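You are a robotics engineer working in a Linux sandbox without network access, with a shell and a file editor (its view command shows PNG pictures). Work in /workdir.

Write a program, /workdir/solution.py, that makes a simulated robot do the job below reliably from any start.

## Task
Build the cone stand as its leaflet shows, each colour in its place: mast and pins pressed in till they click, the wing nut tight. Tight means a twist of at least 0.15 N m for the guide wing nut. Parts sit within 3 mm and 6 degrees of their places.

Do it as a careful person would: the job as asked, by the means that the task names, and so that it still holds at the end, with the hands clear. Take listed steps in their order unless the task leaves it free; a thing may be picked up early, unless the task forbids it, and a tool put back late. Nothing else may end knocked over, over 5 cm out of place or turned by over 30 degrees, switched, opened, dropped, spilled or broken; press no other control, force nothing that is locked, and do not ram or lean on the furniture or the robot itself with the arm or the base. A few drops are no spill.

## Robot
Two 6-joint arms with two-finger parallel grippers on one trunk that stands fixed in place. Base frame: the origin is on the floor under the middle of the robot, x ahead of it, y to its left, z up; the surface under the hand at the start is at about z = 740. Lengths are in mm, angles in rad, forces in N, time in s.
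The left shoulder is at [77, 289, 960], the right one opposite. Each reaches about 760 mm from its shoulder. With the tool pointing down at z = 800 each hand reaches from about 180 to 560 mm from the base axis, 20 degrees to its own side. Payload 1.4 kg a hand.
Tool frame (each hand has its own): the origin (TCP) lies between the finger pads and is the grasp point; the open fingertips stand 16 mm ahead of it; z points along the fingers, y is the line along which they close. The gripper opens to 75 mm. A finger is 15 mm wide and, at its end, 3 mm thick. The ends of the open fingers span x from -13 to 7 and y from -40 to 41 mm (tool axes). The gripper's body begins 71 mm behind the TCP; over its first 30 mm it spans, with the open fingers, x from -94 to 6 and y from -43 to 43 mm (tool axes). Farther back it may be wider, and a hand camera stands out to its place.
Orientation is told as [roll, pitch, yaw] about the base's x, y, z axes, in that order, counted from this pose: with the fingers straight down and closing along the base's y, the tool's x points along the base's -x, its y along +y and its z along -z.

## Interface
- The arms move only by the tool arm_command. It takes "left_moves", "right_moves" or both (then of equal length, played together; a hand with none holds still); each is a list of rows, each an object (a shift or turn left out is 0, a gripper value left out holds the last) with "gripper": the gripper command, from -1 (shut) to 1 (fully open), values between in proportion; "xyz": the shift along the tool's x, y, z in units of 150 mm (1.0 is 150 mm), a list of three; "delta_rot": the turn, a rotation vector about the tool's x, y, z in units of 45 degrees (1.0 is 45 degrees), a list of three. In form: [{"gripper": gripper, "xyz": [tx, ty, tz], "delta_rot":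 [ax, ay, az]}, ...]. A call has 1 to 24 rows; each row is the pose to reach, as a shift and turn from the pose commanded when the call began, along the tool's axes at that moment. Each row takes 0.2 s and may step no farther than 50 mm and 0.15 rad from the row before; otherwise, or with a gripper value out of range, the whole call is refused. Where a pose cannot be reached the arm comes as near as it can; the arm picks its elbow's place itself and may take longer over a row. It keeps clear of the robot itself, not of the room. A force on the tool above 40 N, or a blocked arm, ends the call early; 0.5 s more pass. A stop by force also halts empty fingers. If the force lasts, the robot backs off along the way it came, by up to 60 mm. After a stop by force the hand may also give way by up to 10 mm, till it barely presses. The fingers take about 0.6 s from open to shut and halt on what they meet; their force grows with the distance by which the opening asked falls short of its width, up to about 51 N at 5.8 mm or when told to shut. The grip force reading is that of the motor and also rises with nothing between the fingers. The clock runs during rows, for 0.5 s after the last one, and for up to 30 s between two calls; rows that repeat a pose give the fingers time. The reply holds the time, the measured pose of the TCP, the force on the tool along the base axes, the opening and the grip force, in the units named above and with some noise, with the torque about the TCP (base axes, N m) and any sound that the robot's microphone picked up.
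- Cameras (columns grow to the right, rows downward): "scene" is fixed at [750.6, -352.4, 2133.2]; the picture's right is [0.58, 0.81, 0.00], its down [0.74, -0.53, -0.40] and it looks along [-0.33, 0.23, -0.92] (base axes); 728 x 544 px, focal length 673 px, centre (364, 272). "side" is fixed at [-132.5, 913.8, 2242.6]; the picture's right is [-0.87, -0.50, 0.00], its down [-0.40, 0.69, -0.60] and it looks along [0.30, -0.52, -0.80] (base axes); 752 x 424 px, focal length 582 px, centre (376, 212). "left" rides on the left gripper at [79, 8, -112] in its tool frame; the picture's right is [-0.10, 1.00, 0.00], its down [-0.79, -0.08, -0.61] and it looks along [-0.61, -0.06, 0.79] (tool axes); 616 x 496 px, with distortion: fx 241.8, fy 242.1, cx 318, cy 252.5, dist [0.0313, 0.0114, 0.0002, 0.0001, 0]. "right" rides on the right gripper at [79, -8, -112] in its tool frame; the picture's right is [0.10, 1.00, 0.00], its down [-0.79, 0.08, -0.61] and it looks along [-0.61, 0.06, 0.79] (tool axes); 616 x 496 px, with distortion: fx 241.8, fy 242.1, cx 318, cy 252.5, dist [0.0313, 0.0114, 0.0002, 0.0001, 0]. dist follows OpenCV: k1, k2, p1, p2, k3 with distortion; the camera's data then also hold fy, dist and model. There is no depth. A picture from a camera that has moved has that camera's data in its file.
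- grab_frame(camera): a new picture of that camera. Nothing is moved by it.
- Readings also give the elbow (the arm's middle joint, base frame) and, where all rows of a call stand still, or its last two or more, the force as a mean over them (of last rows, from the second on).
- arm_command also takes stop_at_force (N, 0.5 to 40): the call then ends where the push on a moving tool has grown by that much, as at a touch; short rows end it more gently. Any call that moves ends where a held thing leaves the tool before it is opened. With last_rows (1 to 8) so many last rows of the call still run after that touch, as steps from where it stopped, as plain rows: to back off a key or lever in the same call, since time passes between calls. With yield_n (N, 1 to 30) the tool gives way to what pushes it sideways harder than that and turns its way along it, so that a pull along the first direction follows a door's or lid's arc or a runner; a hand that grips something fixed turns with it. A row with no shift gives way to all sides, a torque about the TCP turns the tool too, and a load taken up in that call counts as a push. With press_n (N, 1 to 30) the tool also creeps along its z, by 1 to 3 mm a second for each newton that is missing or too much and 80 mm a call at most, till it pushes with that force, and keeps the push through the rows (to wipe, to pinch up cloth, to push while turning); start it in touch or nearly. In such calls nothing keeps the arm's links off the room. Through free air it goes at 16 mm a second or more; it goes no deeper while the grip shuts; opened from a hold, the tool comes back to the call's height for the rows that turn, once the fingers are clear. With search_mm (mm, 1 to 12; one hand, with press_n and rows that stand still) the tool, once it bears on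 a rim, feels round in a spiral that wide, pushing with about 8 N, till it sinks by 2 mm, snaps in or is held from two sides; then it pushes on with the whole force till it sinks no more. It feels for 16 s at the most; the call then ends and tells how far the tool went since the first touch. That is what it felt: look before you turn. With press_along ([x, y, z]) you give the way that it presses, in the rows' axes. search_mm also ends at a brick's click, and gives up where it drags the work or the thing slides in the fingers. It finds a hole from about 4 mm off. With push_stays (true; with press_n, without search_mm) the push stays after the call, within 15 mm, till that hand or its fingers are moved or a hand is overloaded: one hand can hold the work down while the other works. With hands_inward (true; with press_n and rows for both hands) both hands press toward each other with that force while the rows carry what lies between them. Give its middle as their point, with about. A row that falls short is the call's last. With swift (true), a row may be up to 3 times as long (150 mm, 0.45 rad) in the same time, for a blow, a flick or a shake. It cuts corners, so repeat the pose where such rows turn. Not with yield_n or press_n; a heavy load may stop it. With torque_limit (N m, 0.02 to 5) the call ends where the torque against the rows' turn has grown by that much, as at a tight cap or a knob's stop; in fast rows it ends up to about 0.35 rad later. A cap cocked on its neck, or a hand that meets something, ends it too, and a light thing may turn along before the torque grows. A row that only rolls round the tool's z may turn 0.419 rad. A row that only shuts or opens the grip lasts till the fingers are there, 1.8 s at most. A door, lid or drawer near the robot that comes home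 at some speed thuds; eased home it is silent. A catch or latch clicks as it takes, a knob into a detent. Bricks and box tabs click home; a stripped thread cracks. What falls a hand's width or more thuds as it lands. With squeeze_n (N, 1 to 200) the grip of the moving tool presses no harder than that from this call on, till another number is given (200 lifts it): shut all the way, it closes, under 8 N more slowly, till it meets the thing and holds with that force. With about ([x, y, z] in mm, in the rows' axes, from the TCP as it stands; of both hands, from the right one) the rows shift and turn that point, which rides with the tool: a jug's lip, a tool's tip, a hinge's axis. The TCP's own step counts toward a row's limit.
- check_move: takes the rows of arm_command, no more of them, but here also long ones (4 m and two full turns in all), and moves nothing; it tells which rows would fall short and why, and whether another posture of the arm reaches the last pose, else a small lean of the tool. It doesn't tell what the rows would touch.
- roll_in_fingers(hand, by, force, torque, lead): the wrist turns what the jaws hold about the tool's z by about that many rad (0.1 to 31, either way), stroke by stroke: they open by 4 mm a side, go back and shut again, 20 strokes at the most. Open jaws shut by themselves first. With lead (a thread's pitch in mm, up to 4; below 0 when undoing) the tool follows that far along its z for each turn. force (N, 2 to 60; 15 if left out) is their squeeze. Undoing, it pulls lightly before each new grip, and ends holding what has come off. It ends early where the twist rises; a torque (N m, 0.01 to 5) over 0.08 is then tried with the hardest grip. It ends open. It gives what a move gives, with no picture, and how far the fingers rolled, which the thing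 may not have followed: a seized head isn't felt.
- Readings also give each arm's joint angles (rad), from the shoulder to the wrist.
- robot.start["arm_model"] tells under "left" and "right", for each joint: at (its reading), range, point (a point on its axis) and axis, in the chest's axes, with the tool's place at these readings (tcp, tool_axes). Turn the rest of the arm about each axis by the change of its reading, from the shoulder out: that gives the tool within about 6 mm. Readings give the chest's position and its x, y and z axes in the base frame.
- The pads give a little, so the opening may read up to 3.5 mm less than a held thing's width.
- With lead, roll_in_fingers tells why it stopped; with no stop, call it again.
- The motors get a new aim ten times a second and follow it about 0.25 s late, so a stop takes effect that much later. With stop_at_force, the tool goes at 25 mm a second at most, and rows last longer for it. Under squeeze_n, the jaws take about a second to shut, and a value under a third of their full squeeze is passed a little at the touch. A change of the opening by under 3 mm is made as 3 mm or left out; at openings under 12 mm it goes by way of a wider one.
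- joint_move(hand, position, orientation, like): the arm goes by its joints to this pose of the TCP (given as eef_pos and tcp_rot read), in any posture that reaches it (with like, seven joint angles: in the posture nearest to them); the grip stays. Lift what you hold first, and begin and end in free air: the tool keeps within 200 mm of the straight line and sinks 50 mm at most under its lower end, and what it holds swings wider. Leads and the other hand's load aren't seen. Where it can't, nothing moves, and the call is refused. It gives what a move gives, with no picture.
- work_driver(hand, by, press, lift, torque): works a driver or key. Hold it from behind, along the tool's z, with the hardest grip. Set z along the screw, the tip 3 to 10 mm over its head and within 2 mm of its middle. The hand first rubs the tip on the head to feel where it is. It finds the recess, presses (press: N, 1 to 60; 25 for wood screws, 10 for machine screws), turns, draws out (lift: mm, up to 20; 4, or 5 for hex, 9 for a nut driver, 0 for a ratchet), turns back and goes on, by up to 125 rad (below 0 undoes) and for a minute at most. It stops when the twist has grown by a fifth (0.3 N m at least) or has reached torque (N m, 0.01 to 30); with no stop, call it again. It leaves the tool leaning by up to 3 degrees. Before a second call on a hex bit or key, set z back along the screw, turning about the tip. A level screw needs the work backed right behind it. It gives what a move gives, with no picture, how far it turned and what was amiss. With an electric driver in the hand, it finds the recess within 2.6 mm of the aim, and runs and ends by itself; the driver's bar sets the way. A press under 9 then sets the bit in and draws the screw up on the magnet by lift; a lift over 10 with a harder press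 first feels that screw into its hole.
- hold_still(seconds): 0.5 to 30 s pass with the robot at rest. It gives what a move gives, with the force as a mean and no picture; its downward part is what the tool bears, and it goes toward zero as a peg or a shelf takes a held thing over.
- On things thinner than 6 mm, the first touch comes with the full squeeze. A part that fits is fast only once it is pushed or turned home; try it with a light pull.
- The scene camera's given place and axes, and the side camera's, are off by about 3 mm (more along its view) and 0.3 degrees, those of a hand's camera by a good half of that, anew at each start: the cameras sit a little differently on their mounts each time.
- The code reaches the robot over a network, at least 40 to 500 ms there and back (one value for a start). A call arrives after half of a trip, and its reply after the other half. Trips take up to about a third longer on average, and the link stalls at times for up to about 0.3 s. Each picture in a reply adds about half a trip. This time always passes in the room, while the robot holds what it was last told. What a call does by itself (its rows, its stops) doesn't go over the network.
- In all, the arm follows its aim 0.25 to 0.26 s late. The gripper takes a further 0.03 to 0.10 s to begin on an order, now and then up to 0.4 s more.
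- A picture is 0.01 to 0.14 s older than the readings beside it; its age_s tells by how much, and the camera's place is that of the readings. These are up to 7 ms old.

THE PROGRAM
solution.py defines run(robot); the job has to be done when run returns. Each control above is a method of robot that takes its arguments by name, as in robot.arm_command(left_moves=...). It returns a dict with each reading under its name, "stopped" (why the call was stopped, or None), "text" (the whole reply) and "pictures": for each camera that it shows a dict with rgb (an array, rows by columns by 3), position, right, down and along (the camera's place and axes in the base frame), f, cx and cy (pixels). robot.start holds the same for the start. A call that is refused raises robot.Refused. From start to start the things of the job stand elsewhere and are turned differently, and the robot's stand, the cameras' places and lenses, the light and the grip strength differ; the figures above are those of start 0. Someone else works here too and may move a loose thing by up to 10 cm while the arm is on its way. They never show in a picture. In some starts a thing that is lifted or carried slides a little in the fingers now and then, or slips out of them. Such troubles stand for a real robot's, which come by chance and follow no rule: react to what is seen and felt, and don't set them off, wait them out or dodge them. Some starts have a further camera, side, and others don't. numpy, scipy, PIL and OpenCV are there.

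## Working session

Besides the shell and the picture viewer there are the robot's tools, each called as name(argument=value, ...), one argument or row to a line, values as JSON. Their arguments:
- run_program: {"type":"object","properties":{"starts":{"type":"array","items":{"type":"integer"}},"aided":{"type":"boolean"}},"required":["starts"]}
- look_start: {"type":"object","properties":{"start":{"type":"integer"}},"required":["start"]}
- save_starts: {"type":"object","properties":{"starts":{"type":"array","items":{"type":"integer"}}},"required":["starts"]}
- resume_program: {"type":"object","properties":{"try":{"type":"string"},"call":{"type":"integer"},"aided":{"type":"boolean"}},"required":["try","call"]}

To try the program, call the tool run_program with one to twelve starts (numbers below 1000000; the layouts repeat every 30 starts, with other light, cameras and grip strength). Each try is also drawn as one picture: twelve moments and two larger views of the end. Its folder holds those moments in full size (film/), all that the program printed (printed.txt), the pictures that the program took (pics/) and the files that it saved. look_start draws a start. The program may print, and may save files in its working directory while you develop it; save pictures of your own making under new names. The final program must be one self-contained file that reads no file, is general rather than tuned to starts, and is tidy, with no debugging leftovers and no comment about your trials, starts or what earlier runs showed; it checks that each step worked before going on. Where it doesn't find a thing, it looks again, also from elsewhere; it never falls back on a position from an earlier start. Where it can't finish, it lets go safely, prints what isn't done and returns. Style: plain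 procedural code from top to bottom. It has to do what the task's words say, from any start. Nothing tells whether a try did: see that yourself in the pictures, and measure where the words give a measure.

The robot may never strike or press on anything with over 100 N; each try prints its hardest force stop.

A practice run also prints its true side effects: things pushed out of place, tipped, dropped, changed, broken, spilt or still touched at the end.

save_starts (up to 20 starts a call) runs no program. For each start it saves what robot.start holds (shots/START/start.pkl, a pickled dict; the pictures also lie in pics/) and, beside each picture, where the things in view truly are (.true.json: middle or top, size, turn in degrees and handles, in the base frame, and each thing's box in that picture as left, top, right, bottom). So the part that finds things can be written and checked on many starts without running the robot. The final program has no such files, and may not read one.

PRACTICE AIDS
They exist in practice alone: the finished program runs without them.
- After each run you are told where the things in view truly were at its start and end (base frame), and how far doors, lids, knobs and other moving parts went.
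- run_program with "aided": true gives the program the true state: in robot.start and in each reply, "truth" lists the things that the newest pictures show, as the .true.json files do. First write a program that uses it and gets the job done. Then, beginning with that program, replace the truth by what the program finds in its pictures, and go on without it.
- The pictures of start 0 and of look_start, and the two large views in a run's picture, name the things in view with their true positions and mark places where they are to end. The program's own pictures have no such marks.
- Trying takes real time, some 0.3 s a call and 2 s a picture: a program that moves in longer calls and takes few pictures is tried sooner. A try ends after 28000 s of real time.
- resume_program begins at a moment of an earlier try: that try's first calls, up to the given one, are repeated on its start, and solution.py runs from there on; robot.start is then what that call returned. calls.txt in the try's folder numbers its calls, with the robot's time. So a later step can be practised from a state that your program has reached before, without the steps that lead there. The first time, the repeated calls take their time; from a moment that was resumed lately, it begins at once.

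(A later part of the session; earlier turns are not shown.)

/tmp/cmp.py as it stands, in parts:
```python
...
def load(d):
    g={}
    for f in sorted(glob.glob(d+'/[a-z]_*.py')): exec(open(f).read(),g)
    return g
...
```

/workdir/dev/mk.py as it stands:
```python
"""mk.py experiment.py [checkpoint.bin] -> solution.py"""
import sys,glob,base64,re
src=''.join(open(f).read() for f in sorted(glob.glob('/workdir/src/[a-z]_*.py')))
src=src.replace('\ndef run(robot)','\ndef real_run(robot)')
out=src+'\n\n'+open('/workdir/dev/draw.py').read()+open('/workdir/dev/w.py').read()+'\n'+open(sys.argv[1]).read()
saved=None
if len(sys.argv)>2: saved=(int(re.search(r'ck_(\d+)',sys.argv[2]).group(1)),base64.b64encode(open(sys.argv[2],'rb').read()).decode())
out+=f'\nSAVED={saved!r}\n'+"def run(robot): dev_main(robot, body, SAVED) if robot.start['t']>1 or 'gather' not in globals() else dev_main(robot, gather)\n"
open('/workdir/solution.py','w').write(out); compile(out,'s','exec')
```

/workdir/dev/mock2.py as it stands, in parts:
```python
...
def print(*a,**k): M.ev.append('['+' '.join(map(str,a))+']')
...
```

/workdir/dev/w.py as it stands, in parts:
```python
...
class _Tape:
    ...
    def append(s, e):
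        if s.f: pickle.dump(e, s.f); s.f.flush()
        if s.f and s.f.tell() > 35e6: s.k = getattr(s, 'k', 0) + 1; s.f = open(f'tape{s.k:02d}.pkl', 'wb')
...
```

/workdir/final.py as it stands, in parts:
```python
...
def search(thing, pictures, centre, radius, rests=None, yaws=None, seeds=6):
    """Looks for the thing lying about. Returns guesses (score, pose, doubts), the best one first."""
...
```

run_program(
  starts=[212,213,214,215,216,217,218,219,220,221],
  aided=false,
)

```text
start 212: the program ran to its end; ended at 2053 s after 937 calls; force stops 0; side effects: none; picture: runs/054_start212/film.png
truly, at the start (base frame, mm): stand base middle [528.0, -34.0, 762.0], turned -87.0 degrees; cone dish middle [320.0, 174.0, 748.0], turned -103.0 degrees; felt pad middle [415.0, -263.0, 760.0], turned 180.0 degrees; cone holder middle [271.0, -319.0, 765.0], turned -61.0 degrees; topstitch cone middle [457.0, 334.0, 798.0], turned -179.0 degrees; cone dish middle [442.0, 200.0, 748.0], turned -178.0 degrees; felt pad middle [415.0, -335.0, 760.0], turned 180.0 degrees; cone holder middle [692.0, -429.0, 765.0], turned -110.0 degrees; topstitch cone middle [682.0, 193.0, 798.0], turned 68.0 degrees; cone dish middle [549.0, 246.0, 748.0], turned 90.0 degrees; felt pad middle [415.0, -407.0, 760.0], turned 180.0 degrees; cone holder middle [487.0, -251.0, 773.0], turned 163.0 degrees; topstitch cone middle [332.0, 312.0, 798.0], turned -168.0 degrees; mast collar middle [306.0, -181.0, 747.0], turned 66.0 degrees; thread guide middle [370.0, -33.0, 758.0], turned -94.0 degrees; brass washer middle [335.0, -335.0, 758.0], turned 180.0 degrees
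truly, at the end (base frame, mm): stand base middle [530.0, -37.0, 762.0], turned -85.0 degrees; cone dish middle [320.0, 174.0, 748.0], turned -103.0 degrees; felt pad middle [415.0, -263.0, 760.0], turned 180.0 degrees; cone holder middle [271.0, -319.0, 765.0], turned -61.0 degrees; topstitch cone middle [457.0, 334.0, 798.0], turned -179.0 degrees; cone dish middle [442.0, 200.0, 748.0], turned -178.0 degrees; felt pad middle [415.0, -335.0, 760.0], turned 180.0 degrees; cone holder middle [692.0, -429.0, 765.0], turned -110.0 degrees; topstitch cone middle [682.0, 193.0, 798.0], turned 68.0 degrees; cone dish middle [556.0, 188.0, 748.0], turned 87.0 degrees; felt pad middle [415.0, -407.0, 760.0], turned 180.0 degrees; cone holder middle [487.0, -251.0, 773.0], turned 163.0 degrees; topstitch cone middle [332.0, 312.0, 798.0], turned -168.0 degrees; mast collar middle [655.0, -176.0, 753.0], turned -99.0 degrees; thread guide middle [370.0, -33.0, 758.0], turned -94.0 degrees; brass washer middle [335.0, -335.0, 758.0], turned 180.0 degrees
mast: the mast does not show its ends
collar: the collar does not go into its place
collar: the collar has left the fingers
collar: the collar has left the fingers
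collar: the collar has not come to rest in its place
collar: no collar is to be seen
collar: no collar is to be seen
collar: no collar is to be seen
collar: no collar is to be seen
Not done: the collar is not in its place, and the steps after it are left out.

start 213: the program ran to its end; ended at 1874 s after 1073 calls; force stops 0; side effects: none; picture: runs/054_start213/film.png
truly, at the start (base frame, mm): stand base middle [429.0, -93.0, 762.0], turned -93.0 degrees; cone dish middle [218.0, 126.0, 748.0], turned -180.0 degrees; felt pad middle [315.0, -313.0, 760.0], turned 180.0 degrees; cone holder middle [179.0, -462.0, 770.0], turned 10.0 degrees; topstitch cone middle [405.0, 239.0, 798.0], turned -74.0 degrees; cone dish middle [328.0, 125.0, 748.0], turned -168.0 degrees; felt pad middle [315.0, -385.0, 760.0], turned 180.0 degrees; cone holder middle [290.0, -237.0, 765.0], turned -116.0 degrees; topstitch cone middle [586.0, 243.0, 798.0], turned 143.0 degrees; cone dish middle [449.0, 134.0, 748.0], turned -172.0 degrees; felt pad middle [315.0, -457.0, 760.0], turned 180.0 degrees; cone holder middle [391.0, -481.0, 773.0], turned -79.0 degrees; topstitch cone middle [281.0, 239.0, 798.0], turned 165.0 degrees; mast collar middle [629.0, -419.0, 747.0], turned -117.0 degrees; thread guide middle [279.0, -81.0, 758.0], turned -91.0 degrees; brass washer middle [235.0, -385.0, 758.0], turned 180.0 degrees
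truly, at the end (base frame, mm): stand base middle [430.0, -93.0, 762.0], turned -93.0 degrees; cone dish middle [395.0, -187.0, 776.0], turned -143.0 degrees; felt pad middle [403.0, 4.0, 774.0], turned -161.0 degrees; cone holder middle [396.0, -187.0, 809.0], turned 110.0 degrees; topstitch cone middle [405.0, 4.0, 834.0], turned -91.0 degrees; cone dish middle [405.0, 3.0, 776.0], turned 173.0 degrees; felt pad middle [396.0, -187.0, 774.0], turned -122.0 degrees; cone holder middle [400.0, -92.0, 809.0], turned -110.0 degrees; topstitch cone middle [401.0, -92.0, 834.0], turned 99.0 degrees; cone dish middle [400.0, -92.0, 776.0], turned 138.0 degrees; felt pad middle [400.0, -92.0, 774.0], turned -126.0 degrees; cone holder middle [405.0, 3.0, 809.0], turned -3.0 degrees; topstitch cone middle [396.0, -186.0, 834.0], turned 110.0 degrees; mast collar middle [474.0, -96.0, 792.0], turned 177.0 degrees; thread guide middle [439.0, -93.0, 973.0], turned -94.0 degrees; brass washer middle [475.0, -96.0, 980.0], turned -103.0 degrees
blue: the blue has left the fingers
blue: the blue has not come to rest in its place
The cone stand is built.

start 214: the program ran to its end; ended at 2060 s after 1333 calls; force stops 0; side effects: none; picture: runs/054_start214/film.png
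truly, at the start (base frame, mm): stand base middle [579.0, -135.0, 762.0], turned -89.0 degrees; cone dish middle [378.0, 108.0, 748.0], turned -111.0 degrees; felt pad middle [460.0, -344.0, 760.0], turned -179.0 degrees; cone holder middle [342.0, -365.0, 773.0], turned 98.0 degrees; topstitch cone middle [526.0, 200.0, 798.0], turned -38.0 degrees; cone dish middle [518.0, 87.0, 748.0], turned -179.0 degrees; felt pad middle [461.0, -416.0, 760.0], turned -179.0 degrees; cone holder middle [528.0, -400.0, 773.0], turned 3.0 degrees; topstitch cone middle [699.0, 236.0, 798.0], turned -16.0 degrees; cone dish middle [630.0, 90.0, 748.0], turned 175.0 degrees; felt pad middle [463.0, -488.0, 760.0], turned -179.0 degrees; cone holder middle [505.0, -570.0, 765.0], turned -155.0 degrees; topstitch cone middle [337.0, 242.0, 798.0], turned -15.0 degrees; mast collar middle [391.0, -300.0, 752.0], turned 50.0 degrees; thread guide middle [430.0, -144.0, 758.0], turned -93.0 degrees; brass washer middle [381.0, -417.0, 758.0], turned -179.0 degrees
truly, at the end (base frame, mm): stand base middle [579.0, -135.0, 762.0], turned -89.0 degrees; cone dish middle [547.0, -40.0, 776.0], turned -129.0 degrees; felt pad middle [547.0, -40.0, 774.0], turned -135.0 degrees; cone holder middle [548.0, -40.0, 809.0], turned 128.0 degrees; topstitch cone middle [548.0, -39.0, 835.0], turned -44.0 degrees; cone dish middle [549.0, -135.0, 776.0], turned 164.0 degrees; felt pad middle [551.0, -229.0, 774.0], turned 176.0 degrees; cone holder middle [549.0, -135.0, 809.0], turned 34.0 degrees; topstitch cone middle [548.0, -135.0, 834.0], turned -81.0 degrees; cone dish middle [550.0, -229.0, 776.0], turned 173.0 degrees; felt pad middle [548.0, -136.0, 774.0], turned -164.0 degrees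; cone holder middle [550.0, -230.0, 809.0], turned -115.0 degrees; topstitch cone middle [550.0, -229.0, 834.0], turned -75.0 degrees; mast collar middle [624.0, -135.0, 792.0], turned 2.0 degrees; thread guide middle [588.0, -134.0, 973.0], turned -90.0 degrees; brass washer middle [624.0, -135.0, 980.0], turned -165.0 degrees
gold: the gold is not where it was
blue: the blue cone stands off the middle
blue: the blue cone stands off the middle
The cone stand is built.

start 215: the program ran to its end; ended at 1899 s after 926 calls; force stops 0; side effects: none; picture: runs/054_start215/film.png
truly, at the start (base frame, mm): stand base middle [536.0, -110.0, 762.0], turned -85.0 degrees; cone dish middle [322.0, 116.0, 748.0], turned 178.0 degrees; felt pad middle [415.0, -313.0, 760.0], turned 180.0 degrees; cone holder middle [660.0, -440.0, 765.0], turned 102.0 degrees; topstitch cone middle [541.0, 271.0, 798.0], turned -165.0 degrees; cone dish middle [433.0, 124.0, 748.0], turned -178.0 degrees; felt pad middle [415.0, -385.0, 760.0], turned 180.0 degrees; cone holder middle [324.0, -504.0, 770.0], turned -1.0 degrees; topstitch cone middle [709.0, 213.0, 798.0], turned -145.0 degrees; cone dish middle [569.0, 155.0, 748.0], turned -167.0 degrees; felt pad middle [415.0, -457.0, 760.0], turned 180.0 degrees; cone holder middle [276.0, -319.0, 769.0], turned 97.0 degrees; topstitch cone middle [356.0, 230.0, 798.0], turned -4.0 degrees; mast collar middle [397.0, -225.0, 747.0], turned -173.0 degrees; thread guide middle [369.0, -75.0, 758.0], turned -93.0 degrees; brass washer middle [335.0, -385.0, 758.0], turned 180.0 degrees
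truly, at the end (base frame, mm): stand base middle [536.0, -109.0, 762.0], turned -85.0 degrees; cone dish middle [506.0, -112.0, 776.0], turned 145.0 degrees; felt pad middle [507.0, -112.0, 774.0], turned -130.0 degrees; cone holder middle [507.0, -112.0, 809.0], turned 132.0 degrees; topstitch cone middle [497.0, -17.0, 835.0], turned 145.0 degrees; cone dish middle [498.0, -17.0, 776.0], turned 169.0 degrees; felt pad middle [515.0, -206.0, 774.0], turned -174.0 degrees; cone holder middle [498.0, -18.0, 809.0], turned 121.0 degrees; topstitch cone middle [507.0, -112.0, 834.0], turned 173.0 degrees; cone dish middle [515.0, -207.0, 776.0], turned 168.0 degrees; felt pad middle [497.0, -17.0, 774.0], turned -114.0 degrees; cone holder middle [516.0, -207.0, 809.0], turned 46.0 degrees; topstitch cone middle [515.0, -207.0, 834.0], turned -60.0 degrees; mast collar middle [581.0, -105.0, 792.0], turned -175.0 degrees; thread guide middle [545.0, -109.0, 973.0], turned -85.0 degrees; brass washer middle [581.0, -106.0, 980.0], turned -179.0 degrees
The cone stand is built.

start 216: the program ran to its end; ended at 1977 s after 1112 calls; force stops 0; side effects: none; picture: runs/054_start216/film.png
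truly, at the start (base frame, mm): stand base middle [573.0, 83.0, 762.0], turned -91.0 degrees; cone dish middle [381.0, 305.0, 748.0], turned 8.0 degrees; felt pad middle [465.0, -113.0, 760.0], turned 180.0 degrees; cone holder middle [735.0, -201.0, 765.0], turned 34.0 degrees; topstitch cone middle [521.0, 431.0, 798.0], turned 30.0 degrees; cone dish middle [493.0, 294.0, 748.0], turned -179.0 degrees; felt pad middle [465.0, -185.0, 760.0], turned 180.0 degrees; cone holder middle [479.0, -348.0, 765.0], turned -43.0 degrees; topstitch cone middle [638.0, 453.0, 798.0], turned -137.0 degrees; cone dish middle [617.0, 328.0, 748.0], turned 0.0 degrees; felt pad middle [465.0, -257.0, 760.0], turned 180.0 degrees; cone holder middle [552.0, -310.0, 769.0], turned 21.0 degrees; topstitch cone middle [395.0, 434.0, 798.0], turned 163.0 degrees; mast collar middle [406.0, -83.0, 755.0], turned -173.0 degrees; thread guide middle [418.0, 116.0, 758.0], turned -87.0 degrees; brass washer middle [385.0, -185.0, 758.0], turned 180.0 degrees
truly, at the end (base frame, mm): stand base middle [573.0, 83.0, 762.0], turned -91.0 degrees; cone dish middle [543.0, 84.0, 776.0], turned -12.0 degrees; felt pad middle [543.0, 84.0, 774.0], turned 180.0 degrees; cone holder middle [543.0, 84.0, 809.0], turned 69.0 degrees; topstitch cone middle [543.0, 179.0, 834.0], turned -8.0 degrees; cone dish middle [544.0, 179.0, 776.0], turned 165.0 degrees; felt pad middle [542.0, 179.0, 774.0], turned -152.0 degrees; cone holder middle [545.0, 179.0, 809.0], turned 3.0 degrees; topstitch cone middle [543.0, 84.0, 834.0], turned -178.0 degrees; cone dish middle [542.0, -11.0, 776.0], turned -34.0 degrees; felt pad middle [541.0, -12.0, 774.0], turned -150.0 degrees; cone holder middle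 [542.0, -11.0, 809.0], turned 133.0 degrees; topstitch cone middle [543.0, -12.0, 834.0], turned 104.0 degrees; mast collar middle [617.0, 83.0, 792.0], turned 179.0 degrees; thread guide middle [582.0, 83.0, 973.0], turned -90.0 degrees; brass washer middle [618.0, 83.0, 980.0], turned 109.0 degrees
white: the white cone stands off the middle
The cone stand is built.

start 217: the program ran to its end; ended at 1653 s after 987 calls; force stops 0; side effects: none; picture: runs/054_start217/film.png
truly, at the start (base frame, mm): stand base middle [487.0, -45.0, 762.0], turned -90.0 degrees; cone dish middle [282.0, 133.0, 748.0], turned 123.0 degrees; felt pad middle [371.0, -244.0, 760.0], turned -179.0 degrees; cone holder middle [226.0, -347.0, 765.0], turned -165.0 degrees; topstitch cone middle [342.0, 296.0, 798.0], turned -138.0 degrees; cone dish middle [408.0, 172.0, 748.0], turned 172.0 degrees; felt pad middle [372.0, -316.0, 760.0], turned -179.0 degrees; cone holder middle [326.0, -464.0, 765.0], turned -103.0 degrees; topstitch cone middle [458.0, 304.0, 798.0], turned -31.0 degrees; cone dish middle [539.0, 197.0, 748.0], turned -175.0 degrees; felt pad middle [372.0, -388.0, 760.0], turned -179.0 degrees; cone holder middle [464.0, -467.0, 765.0], turned -144.0 degrees; topstitch cone middle [251.0, 320.0, 798.0], turned 88.0 degrees; mast collar middle [253.0, -249.0, 755.0], turned -44.0 degrees; thread guide middle [335.0, -81.0, 758.0], turned -95.0 degrees; brass washer middle [292.0, -317.0, 758.0], turned -179.0 degrees
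truly, at the end (base frame, mm): stand base middle [487.0, -45.0, 762.0], turned -90.0 degrees; cone dish middle [457.0, 50.0, 776.0], turned 103.0 degrees; felt pad middle [458.0, 51.0, 774.0], turned -149.0 degrees; cone holder middle [457.0, -140.0, 809.0], turned -173.0 degrees; topstitch cone middle [458.0, 50.0, 834.0], turned -169.0 degrees; cone dish middle [457.0, -140.0, 776.0], turned 136.0 degrees; felt pad middle [458.0, -140.0, 774.0], turned -165.0 degrees; cone holder middle [457.0, -45.0, 809.0], turned -35.0 degrees; topstitch cone middle [457.0, -46.0, 834.0], turned -76.0 degrees; cone dish middle [457.0, -45.0, 776.0], turned 171.0 degrees; felt pad middle [458.0, -46.0, 774.0], turned -164.0 degrees; cone holder middle [457.0, 50.0, 809.0], turned -94.0 degrees; topstitch cone middle [457.0, -140.0, 834.0], turned 15.0 degrees; mast collar middle [533.0, -46.0, 792.0], turned 91.0 degrees; thread guide middle [496.0, -45.0, 973.0], turned -91.0 degrees; brass washer middle [532.0, -46.0, 980.0], turned -165.0 degrees
The cone stand is built.

start 218: the program ran to its end; ended at 1878 s after 1099 calls; force stops 0; side effects: none; picture: runs/054_start218/film.png
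truly, at the start (base frame, mm): stand base middle [531.0, 75.0, 762.0], turned -90.0 degrees; cone dish middle [356.0, 225.0, 748.0], turned -100.0 degrees; felt pad middle [415.0, -163.0, 760.0], turned 180.0 degrees; cone holder middle [491.0, -138.0, 773.0], turned 40.0 degrees; topstitch cone middle [460.0, 341.0, 798.0], turned -177.0 degrees; cone dish middle [722.0, 317.0, 748.0], turned 56.0 degrees; felt pad middle [415.0, -235.0, 760.0], turned 180.0 degrees; cone holder middle [501.0, -270.0, 773.0], turned 120.0 degrees; topstitch cone middle [524.0, 427.0, 798.0], turned -69.0 degrees; cone dish middle [585.0, 307.0, 748.0], turned 160.0 degrees; felt pad middle [415.0, -307.0, 760.0], turned 180.0 degrees; cone holder middle [630.0, -303.0, 765.0], turned -14.0 degrees; topstitch cone middle [352.0, 402.0, 798.0], turned -105.0 degrees; mast collar middle [330.0, -377.0, 747.0], turned -15.0 degrees; thread guide middle [365.0, 51.0, 758.0], turned -89.0 degrees; brass washer middle [335.0, -235.0, 758.0], turned 180.0 degrees
truly, at the end (base frame, mm): stand base middle [531.0, 75.0, 762.0], turned -90.0 degrees; cone dish middle [501.0, 170.0, 776.0], turned -100.0 degrees; felt pad middle [501.0, 74.0, 774.0], turned 149.0 degrees; cone holder middle [501.0, -20.0, 809.0], turned 49.0 degrees; topstitch cone middle [500.0, 169.0, 834.0], turned 163.0 degrees; cone dish middle [501.0, -20.0, 776.0], turned 40.0 degrees; felt pad middle [501.0, 169.0, 774.0], turned -135.0 degrees; cone holder middle [502.0, 170.0, 809.0], turned 160.0 degrees; topstitch cone middle [500.0, 75.0, 834.0], turned -141.0 degrees; cone dish middle [501.0, 75.0, 776.0], turned 103.0 degrees; felt pad middle [502.0, -20.0, 774.0], turned -149.0 degrees; cone holder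 middle [501.0, 75.0, 809.0], turned 29.0 degrees; topstitch cone middle [501.0, -21.0, 834.0], turned -164.0 degrees; mast collar middle [576.0, 74.0, 792.0], turned 90.0 degrees; thread guide middle [540.0, 75.0, 973.0], turned -91.0 degrees; brass washer middle [576.0, 74.0, 980.0], turned -129.0 degrees
nut: no good grip on the nut
The cone stand is built.

start 219: the program ran to its end; ended at 2218 s after 1166 calls; force stops 0; side effects: none; picture: runs/054_start219/film.png
truly, at the start (base frame, mm): stand base middle [489.0, 21.0, 762.0], turned -89.0 degrees; cone dish middle [281.0, 222.0, 748.0], turned -71.0 degrees; felt pad middle [365.0, -213.0, 760.0], turned -180.0 degrees; cone holder middle [433.0, -266.0, 773.0], turned 4.0 degrees; topstitch cone middle [427.0, 369.0, 798.0], turned 20.0 degrees; cone dish middle [402.0, 245.0, 748.0], turned -176.0 degrees; felt pad middle [365.0, -285.0, 760.0], turned -180.0 degrees; cone holder middle [639.0, -295.0, 765.0], turned -51.0 degrees; topstitch cone middle [622.0, 358.0, 798.0], turned -36.0 degrees; cone dish middle [517.0, 250.0, 748.0], turned 169.0 degrees; felt pad middle [365.0, -357.0, 760.0], turned -180.0 degrees; cone holder middle [505.0, -421.0, 765.0], turned -14.0 degrees; topstitch cone middle [274.0, 337.0, 798.0], turned -129.0 degrees; mast collar middle [310.0, -173.0, 752.0], turned 179.0 degrees; thread guide middle [344.0, -1.0, 754.0], turned 96.0 degrees; brass washer middle [285.0, -285.0, 758.0], turned -180.0 degrees
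truly, at the end (base frame, mm): stand base middle [489.0, 21.0, 762.0], turned -89.0 degrees; cone dish middle [460.0, -74.0, 776.0], turned -103.0 degrees; felt pad middle [459.0, 115.0, 774.0], turned -147.0 degrees; cone holder middle [458.0, 116.0, 809.0], turned 38.0 degrees; topstitch cone middle [459.0, 115.0, 834.0], turned 0.0 degrees; cone dish middle [459.0, 21.0, 776.0], turned 158.0 degrees; felt pad middle [460.0, 20.0, 774.0], turned -149.0 degrees; cone holder middle [460.0, -74.0, 809.0], turned -15.0 degrees; topstitch cone middle [459.0, 21.0, 834.0], turned -68.0 degrees; cone dish middle [458.0, 116.0, 776.0], turned 138.0 degrees; felt pad middle [460.0, -74.0, 774.0], turned -179.0 degrees; cone holder middle [459.0, 21.0, 809.0], turned 47.0 degrees; topstitch cone middle [461.0, -74.0, 834.0], turned -160.0 degrees; mast collar middle [534.0, 22.0, 792.0], turned 88.0 degrees; thread guide middle [498.0, 22.0, 973.0], turned -90.0 degrees; brass washer middle [534.0, 21.0, 980.0], turned -120.0 degrees
collar: the collar has moved
collar: the collar is not where it was
dish: the dish is not where it was
gold: the gold cone stands off the middle
The cone stand is built.

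start 220: the program ran to its end; ended at 1914 s after 979 calls; force stops 0; side effects: none; picture: runs/054_start220/film.png
truly, at the start (base frame, mm): stand base middle [531.0, -119.0, 762.0], turned -91.0 degrees; cone dish middle [335.0, 79.0, 748.0], turned -172.0 degrees; felt pad middle [415.0, -313.0, 760.0], turned 180.0 degrees; cone holder middle [678.0, -409.0, 765.0], turned 174.0 degrees; topstitch cone middle [388.0, 278.0, 798.0], turned -91.0 degrees; cone dish middle [450.0, 105.0, 748.0], turned 179.0 degrees; felt pad middle [415.0, -385.0, 760.0], turned 180.0 degrees; cone holder middle [310.0, -261.0, 769.0], turned 110.0 degrees; topstitch cone middle [765.0, 165.0, 798.0], turned -2.0 degrees; cone dish middle [555.0, 145.0, 748.0], turned -91.0 degrees; felt pad middle [415.0, -457.0, 760.0], turned 180.0 degrees; cone holder middle [488.0, -344.0, 773.0], turned -172.0 degrees; topstitch cone middle [331.0, 200.0, 798.0], turned 2.0 degrees; mast collar middle [399.0, -539.0, 747.0], turned 91.0 degrees; thread guide middle [383.0, -99.0, 758.0], turned -87.0 degrees; brass washer middle [335.0, -385.0, 758.0], turned 180.0 degrees
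truly, at the end (base frame, mm): stand base middle [531.0, -119.0, 762.0], turned -91.0 degrees; cone dish middle [502.0, -23.0, 776.0], turned 158.0 degrees; felt pad middle [498.0, -213.0, 774.0], turned 169.0 degrees; cone holder middle [501.0, -118.0, 809.0], turned -154.0 degrees; topstitch cone middle [502.0, -22.0, 834.0], turned -125.0 degrees; cone dish middle [501.0, -118.0, 776.0], turned 167.0 degrees; felt pad middle [503.0, -22.0, 774.0], turned -151.0 degrees; cone holder middle [499.0, -213.0, 809.0], turned 37.0 degrees; topstitch cone middle [501.0, -120.0, 834.0], turned -24.0 degrees; cone dish middle [499.0, -213.0, 776.0], turned -98.0 degrees; felt pad middle [501.0, -118.0, 774.0], turned -152.0 degrees; cone holder middle [502.0, -23.0, 809.0], turned -143.0 degrees; topstitch cone middle [499.0, -213.0, 834.0], turned -43.0 degrees; mast collar middle [575.0, -119.0, 792.0], turned 90.0 degrees; thread guide middle [539.0, -118.0, 973.0], turned -91.0 degrees; brass washer middle [576.0, -120.0, 980.0], turned -145.0 degrees
collar: the collar is not where it was
The cone stand is built.

start 221: the program ran to its end; ended at 4285 s after 1867 calls; force stops 0; side effects: none; picture: runs/054_start221/film.png
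truly, at the start (base frame, mm): stand base middle [426.0, 81.0, 762.0], turned -90.0 degrees; cone dish middle [235.0, 289.0, 748.0], turned 118.0 degrees; felt pad middle [315.0, -113.0, 760.0], turned 180.0 degrees; cone holder middle [239.0, -241.0, 773.0], turned -17.0 degrees; topstitch cone middle [352.0, 449.0, 798.0], turned -1.0 degrees; cone dish middle [353.0, 349.0, 748.0], turned -177.0 degrees; felt pad middle [315.0, -185.0, 760.0], turned 180.0 degrees; cone holder middle [593.0, -233.0, 765.0], turned 154.0 degrees; topstitch cone middle [497.0, 460.0, 798.0], turned 94.0 degrees; cone dish middle [470.0, 338.0, 748.0], turned -175.0 degrees; felt pad middle [315.0, -257.0, 760.0], turned 180.0 degrees; cone holder middle [561.0, -156.0, 765.0], turned 25.0 degrees; topstitch cone middle [222.0, 461.0, 798.0], turned -59.0 degrees; mast collar middle [211.0, -139.0, 755.0], turned -67.0 degrees; thread guide middle [289.0, 64.0, 758.0], turned -92.0 degrees; brass washer middle [235.0, -185.0, 758.0], turned 180.0 degrees
truly, at the end (base frame, mm): stand base middle [426.0, 81.0, 762.0], turned -90.0 degrees; cone dish middle [397.0, -14.0, 776.0], turned 67.0 degrees; felt pad middle [397.0, 176.0, 774.0], turned -134.0 degrees; cone holder middle [396.0, 176.0, 809.0], turned 56.0 degrees; topstitch cone middle [394.0, 177.0, 834.0], turned -59.0 degrees; cone dish middle [396.0, 176.0, 776.0], turned 159.0 degrees; felt pad middle [395.0, -14.0, 774.0], turned -164.0 degrees; cone holder middle [397.0, -14.0, 809.0], turned -162.0 degrees; topstitch cone middle [398.0, 81.0, 834.0], turned 41.0 degrees; cone dish middle [397.0, 82.0, 776.0], turned 156.0 degrees; felt pad middle [397.0, 83.0, 774.0], turned 164.0 degrees; cone holder middle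 [396.0, 81.0, 809.0], turned 49.0 degrees; topstitch cone middle [398.0, -14.0, 834.0], turned -112.0 degrees; mast collar middle [472.0, 81.0, 792.0], turned 91.0 degrees; thread guide middle [435.0, 81.0, 973.0], turned -90.0 degrees; brass washer middle [471.0, 81.0, 980.0], turned -95.0 degrees
collar: the collar is not where it was
collar: no collar is to be seen
collar: no collar is to be seen
collar: no collar is to be seen
collar: no collar is to be seen
collar: no collar is to be seen
collar: no collar is to be seen
white: the white cone stands off the middle
nut: no nut is to be seen
nut: no good grip on the nut
The cone stand is built.
```

```bash
cd /workdir; ls runs/054_start213 runs/054_start213/film | head -30; ls runs/054_start213/pics | tail -3; ls runs/054_start212/pics | wc -l; head -c 600 runs/054_start212/calls.txt
```

```text
runs/054_start213:
calls.txt
film
film.png
pics
printed.txt
solution.py

runs/054_start213/film:
00_0s.png
01_78s.png
02_187s.png
03_385s.png
04_581s.png
05_712s.png
06_864s.png
07_1058s.png
08_1256s.png
09_1409s.png
10_1654s.png
11_1874s.png
987_right.png
996_right.json
996_right.png
508
1 3.4 s arm_command
2 6.8 s arm_command
3 9.9 s arm_command
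4 12.9 s arm_command
5 13.0 s grab_frame
6 27.5 s arm_command
7 31.7 s arm_command
8 31.7 s grab_frame
9 36.3 s arm_command
10 36.4 s grab_frame
11 41.1 s arm_command
12 41.1 s grab_frame
13 45.7 s arm_command
14 50.1 s arm_command
15 50.2 s grab_frame
16 53.6 s arm_command
17 53.7 s grab_frame
18 57.7 s arm_command
19 57.8 s grab_frame
20 58.1 s grab_frame
21 61.4 s arm_command
22 65.6 s arm_command
23 65.7 s grab_frame
24 69.8 s arm_command
25 74.4 s arm_command
26 74.5 s grab_frame
27 79.1 s arm_command
28 83.3 s arm_command
29 83.
```

View /workdir/runs/054_start212/film.png

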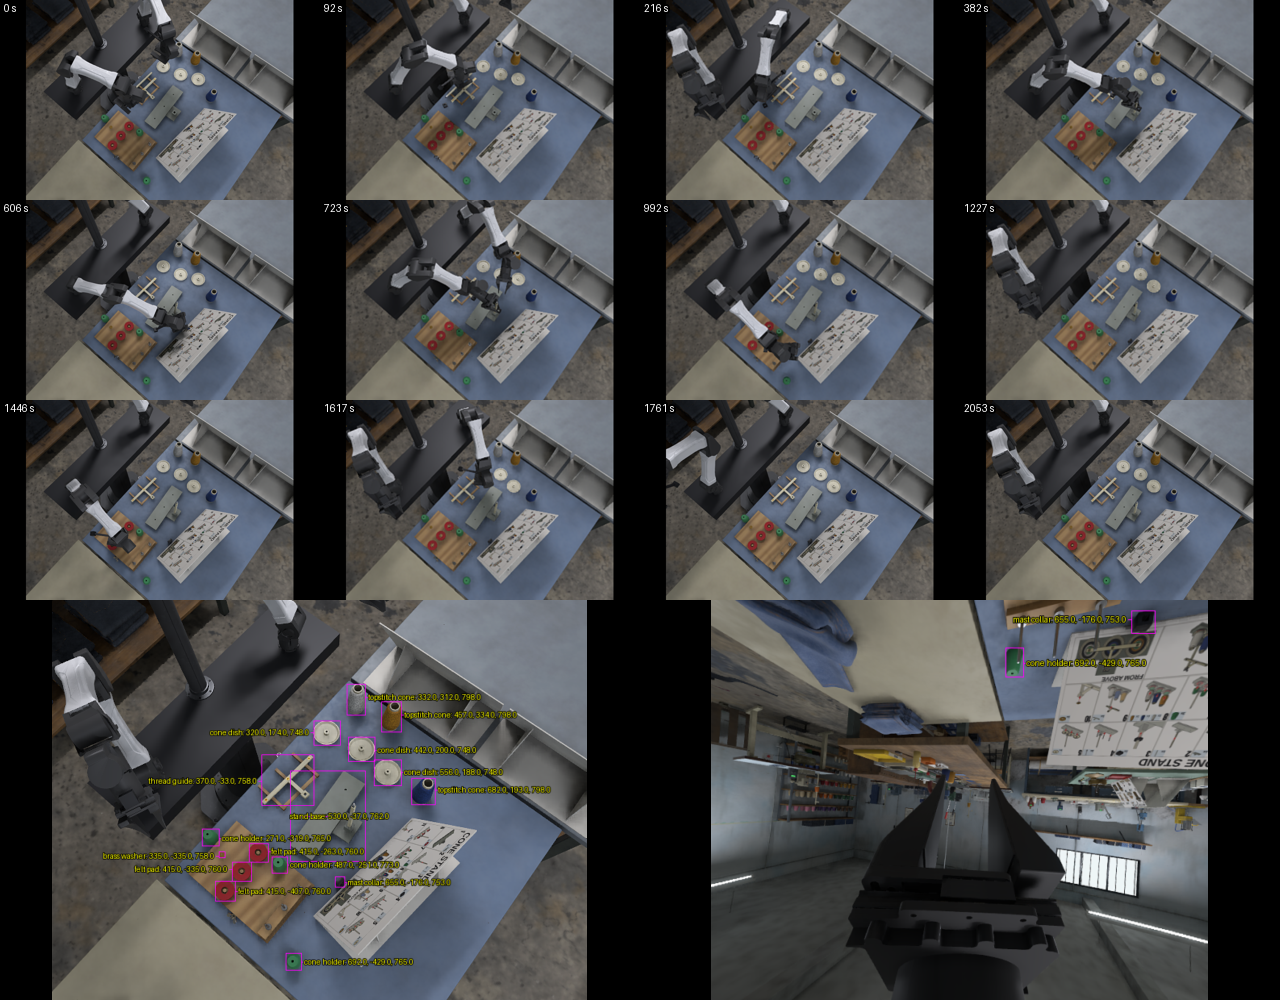

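```bash
cd /workdir; cat > /tmp/ls.py <<'EOF'
import sys,glob,json,re,numpy as np
r,a,b=sys.argv[1],int(sys.argv[2]),int(sys.argv[3])
fs=sorted(glob.glob(f'/workdir/runs/{r}/pics/*.json'),key=lambda f:int(re.search(r'/(\d+)_[a-z]+\.json',f).group(1)) if re.search(r'/(\d+)_[a-z]+\.json',f) else -1)
o=[]
for f in fs:
    m=re.search(r'/(\d+)_([a-z]+)\.json',f)
    if m and a<=int(m.group(1))<=b:
        j=json.load(open(f)); o.append('%s%s%s'%(m.group(1),m.group(2)[0],'' if m.group(2)=='scene' else str([int(x) for x in j['position']]).replace(' ','')))
print(' '.join(o))
EOF
python3 /tmp/ls.py 054_start212 60 520; cat > /tmp/ends.py <<'EOF'
import glob,re,cv2,json,numpy as np,sys
tiles=[]
for r in sys.argv[1:]:
    fs=[(int(re.search(r'/(\d+)_[a-z]+\.png',f).group(1)),f) for f in glob.glob(f'/workdir/runs/{r}/pics/*.png') if 'scene' not in f and 'side' not in f]
    n,f=max(fs); im=cv2.imread(f)[90:290,200:440]; im=cv2.resize(im,None,fx=1.7,fy=1.7,interpolation=cv2.INTER_CUBIC)
    cv2.putText(im,f'{r[-3:]}:{n}',(4,18),0,0.6,(0,255,255),2); tiles.append(im)
while len(tiles)%3: tiles.append(tiles[0]*0)
cv2.imwrite('/tmp/e.png',np.vstack([np.hstack(tiles[i:i+3]) for i in range(0,len(tiles),3)]))
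EOF
python3 /tmp/ends.py $(for i in $(seq 213 221); do echo 054_start$i; done)
```

```text
061l[397,135,909] 067r[227,-245,843] 068s 073s 077r[460,-171,974] 080s 084r[409,-138,971] 090l[275,71,918] 094r[265,-128,921] 098l[290,-10,924] 101l[295,-8,902] 106l[294,-5,928] 110l[574,77,894] 112l[576,82,888] 114l[574,84,882] 116r[424,-188,883] 134l[575,121,854] 135s 138l[337,-32,817] 140l[334,-50,803] 146l[334,-64,808] 148l[309,-69,814] 158r[361,-229,892] 161r[291,-132,829] 162s 164r[220,-238,791] 166r[237,-231,777] 171r[250,-228,783] 173r[434,-64,1014] 176r[437,-64,1005] 183r[438,-63,996] 184r[438,-63,996] 186l[372,165,1122] 190r[438,-62,997] 199r[437,-64,997] 204r[439,-65,996] 205r[439,-65,996] 207l[373,167,1122] 224r[446,-61,932] 231r[446,-60,833] 232r[446,-59,833] 235l[593,196,872] 244r[445,-54,833] 254r[442,-55,836] 263r[464,-51,845] 264r[464,-51,845] 266l[590,206,878] 274r[459,-54,870] 283r[464,-56,871] 291r[466,-54,858] 299r[466,-55,859] 300r[466,-55,860] 303l[380,173,981] 311r[466,-58,861] 319r[469,-60,862] 328r[471,-55,858] 336r[467,-56,858] 344r[471,-56,857] 345r[471,-56,857] 347l[381,177,985] 356r[481,-56,852] 364r[483,-54,850] 372r[482,-56,854] 381r[482,-55,855] 392s 396s 399r[586,-191,814] 401r[556,-193,809] 403r[566,-175,791] 404s 412r[572,-165,792] 413s 414s 416r[571,-166,801] 417s 421r[243,-455,804] 428r[355,-439,892] 431r[275,-348,863] 432s 435r[196,-474,783] 437r[216,-468,769] 442r[228,-464,775] 445r[460,-60,1032] 449r[458,-57,1025] 464r[454,-55,946] 470r[454,-55,842] 471r[454,-55,842] 474l[483,178,887] 485r[449,-58,841] 495r[443,-56,848] 505r[444,-67,835] 506r[444,-67,835] 508l[605,196,886] 513r[395,-67,853] 517r[393,-91,872] 519r[395,-91,875] 520s
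```

View /tmp/e.png

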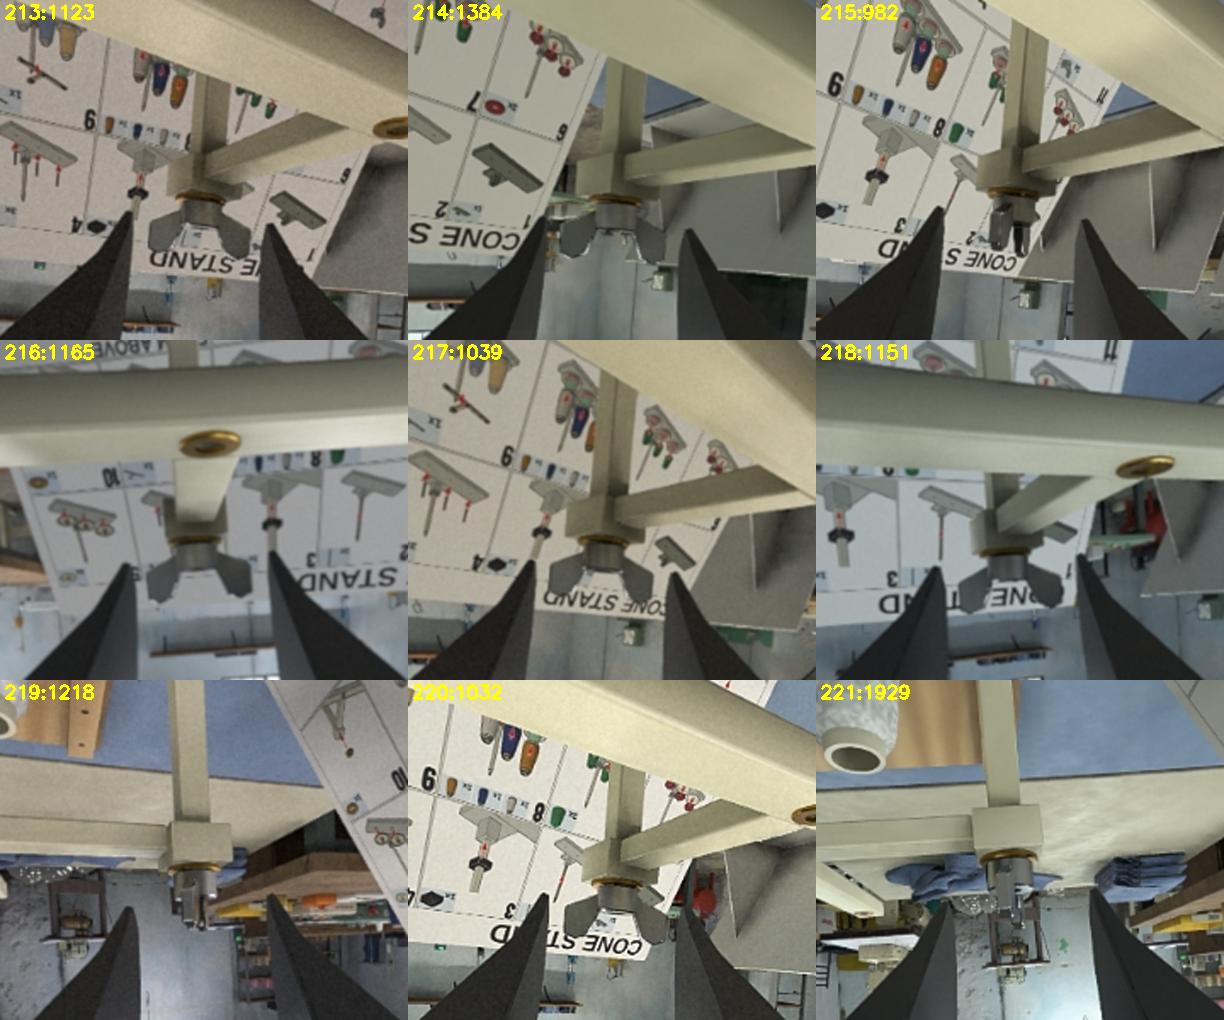

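```bash
cd /workdir; cat > /tmp/sh.py <<'EOF'
import glob,cv2,numpy as np,sys
r=sys.argv[1]; cols=int(sys.argv[2]); crop=sys.argv[3]=='c'; tiles=[]
for n in sys.argv[4:]:
    f,=glob.glob(f'/workdir/runs/{r}/pics/{int(n):03d}_*.png'); im=cv2.imread(f)
    im=im[60:320,160:480] if crop else im
    im=cv2.resize(im,(400,322),interpolation=cv2.INTER_CUBIC if crop else cv2.INTER_AREA); cv2.putText(im,n,(4,18),0,0.6,(0,255,255),2); tiles.append(im)
while len(tiles)%cols: tiles.append(tiles[0]*0)
cv2.imwrite('/tmp/e.png',np.vstack([np.hstack(tiles[i:i+cols]) for i in range(0,len(tiles),cols)]))
EOF
python3 /tmp/sh.py 054_start212 4 c 171 176 183 186 199 207 224 231 235 449 464 470
```

```text
(no output)
```

View /tmp/e.png

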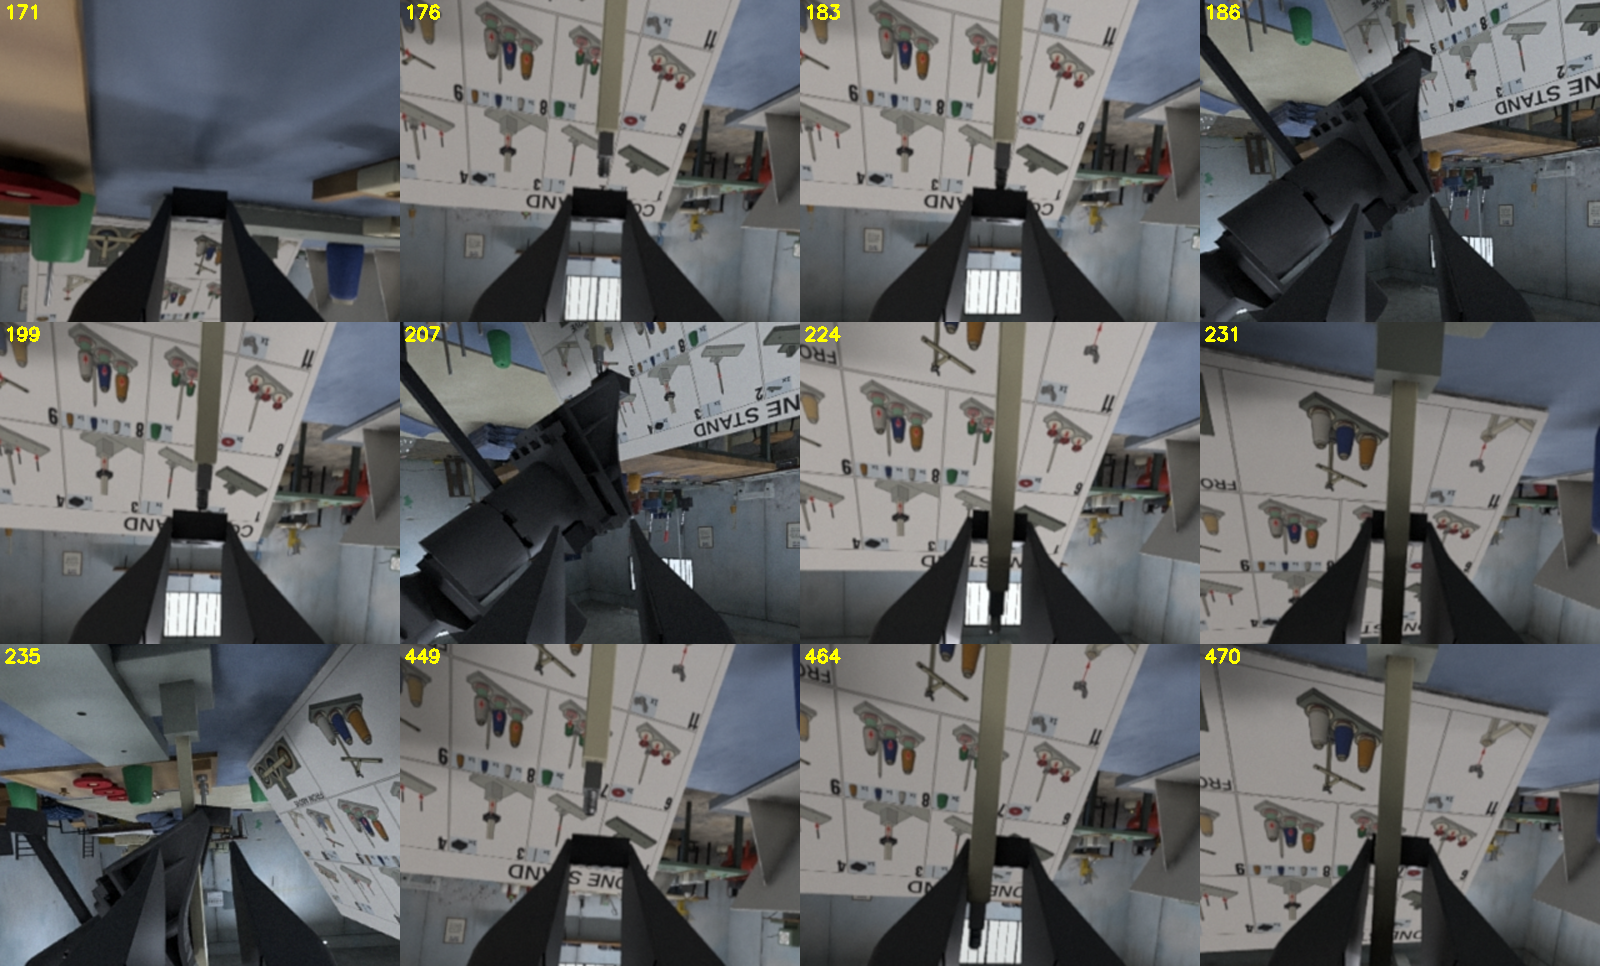

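```bash
cd /workdir; cp solution.py old/solution_054.py; cat dev/job.py; python3 /tmp/ls.py 054_start221 50 150
```

```text
_do,_set_up,_survey=do,set_up,survey
def do(*s):
    DEV.k+=1
    if DEV.k<=len(world.done): return world.done[DEV.k-1]
    log('STEP',s[1]); r=_do(*s); world.done.append(r); checkpoint('done '+s[1]); return r
def set_up(robot):
    if not hasattr(world,'base'): _set_up(robot)
def survey():
    if not hasattr(world,'done'): _survey(); world.done=[]; checkpoint('survey')
def body(robot):
    DEV.k=0; DEV.cap=1500; real_run(robot)
053l[484,213,830] 056l[485,215,823] 060l[481,216,819] 062r[318,-71,890] 083l[482,253,793] 084s 089l[377,-84,818] 093s 096s 099r[247,-139,939] 102r[99,-120,929] 104r[171,-180,944] 108r[277,-270,979] 114l[214,10,920] 118r[180,-135,937] 120r[102,-122,929] 125s 128r[247,-138,937] 131r[101,-122,931] 137l[323,446,983] 139l[380,412,929] 143r[178,-136,936] 146r[102,-120,930] 148r[209,-131,934] 150r[102,-121,931]
```

```bash
cd /workdir; sed 's/DEV.cap=1500/DEV.cap=190/' dev/job.py > dev/job_short.py; python3 dev/mk.py dev/job_short.py; python3 /tmp/sh.py 054_start221 4 f 84 89 96 99 102 104 118 120
```

```text
(no output)
```

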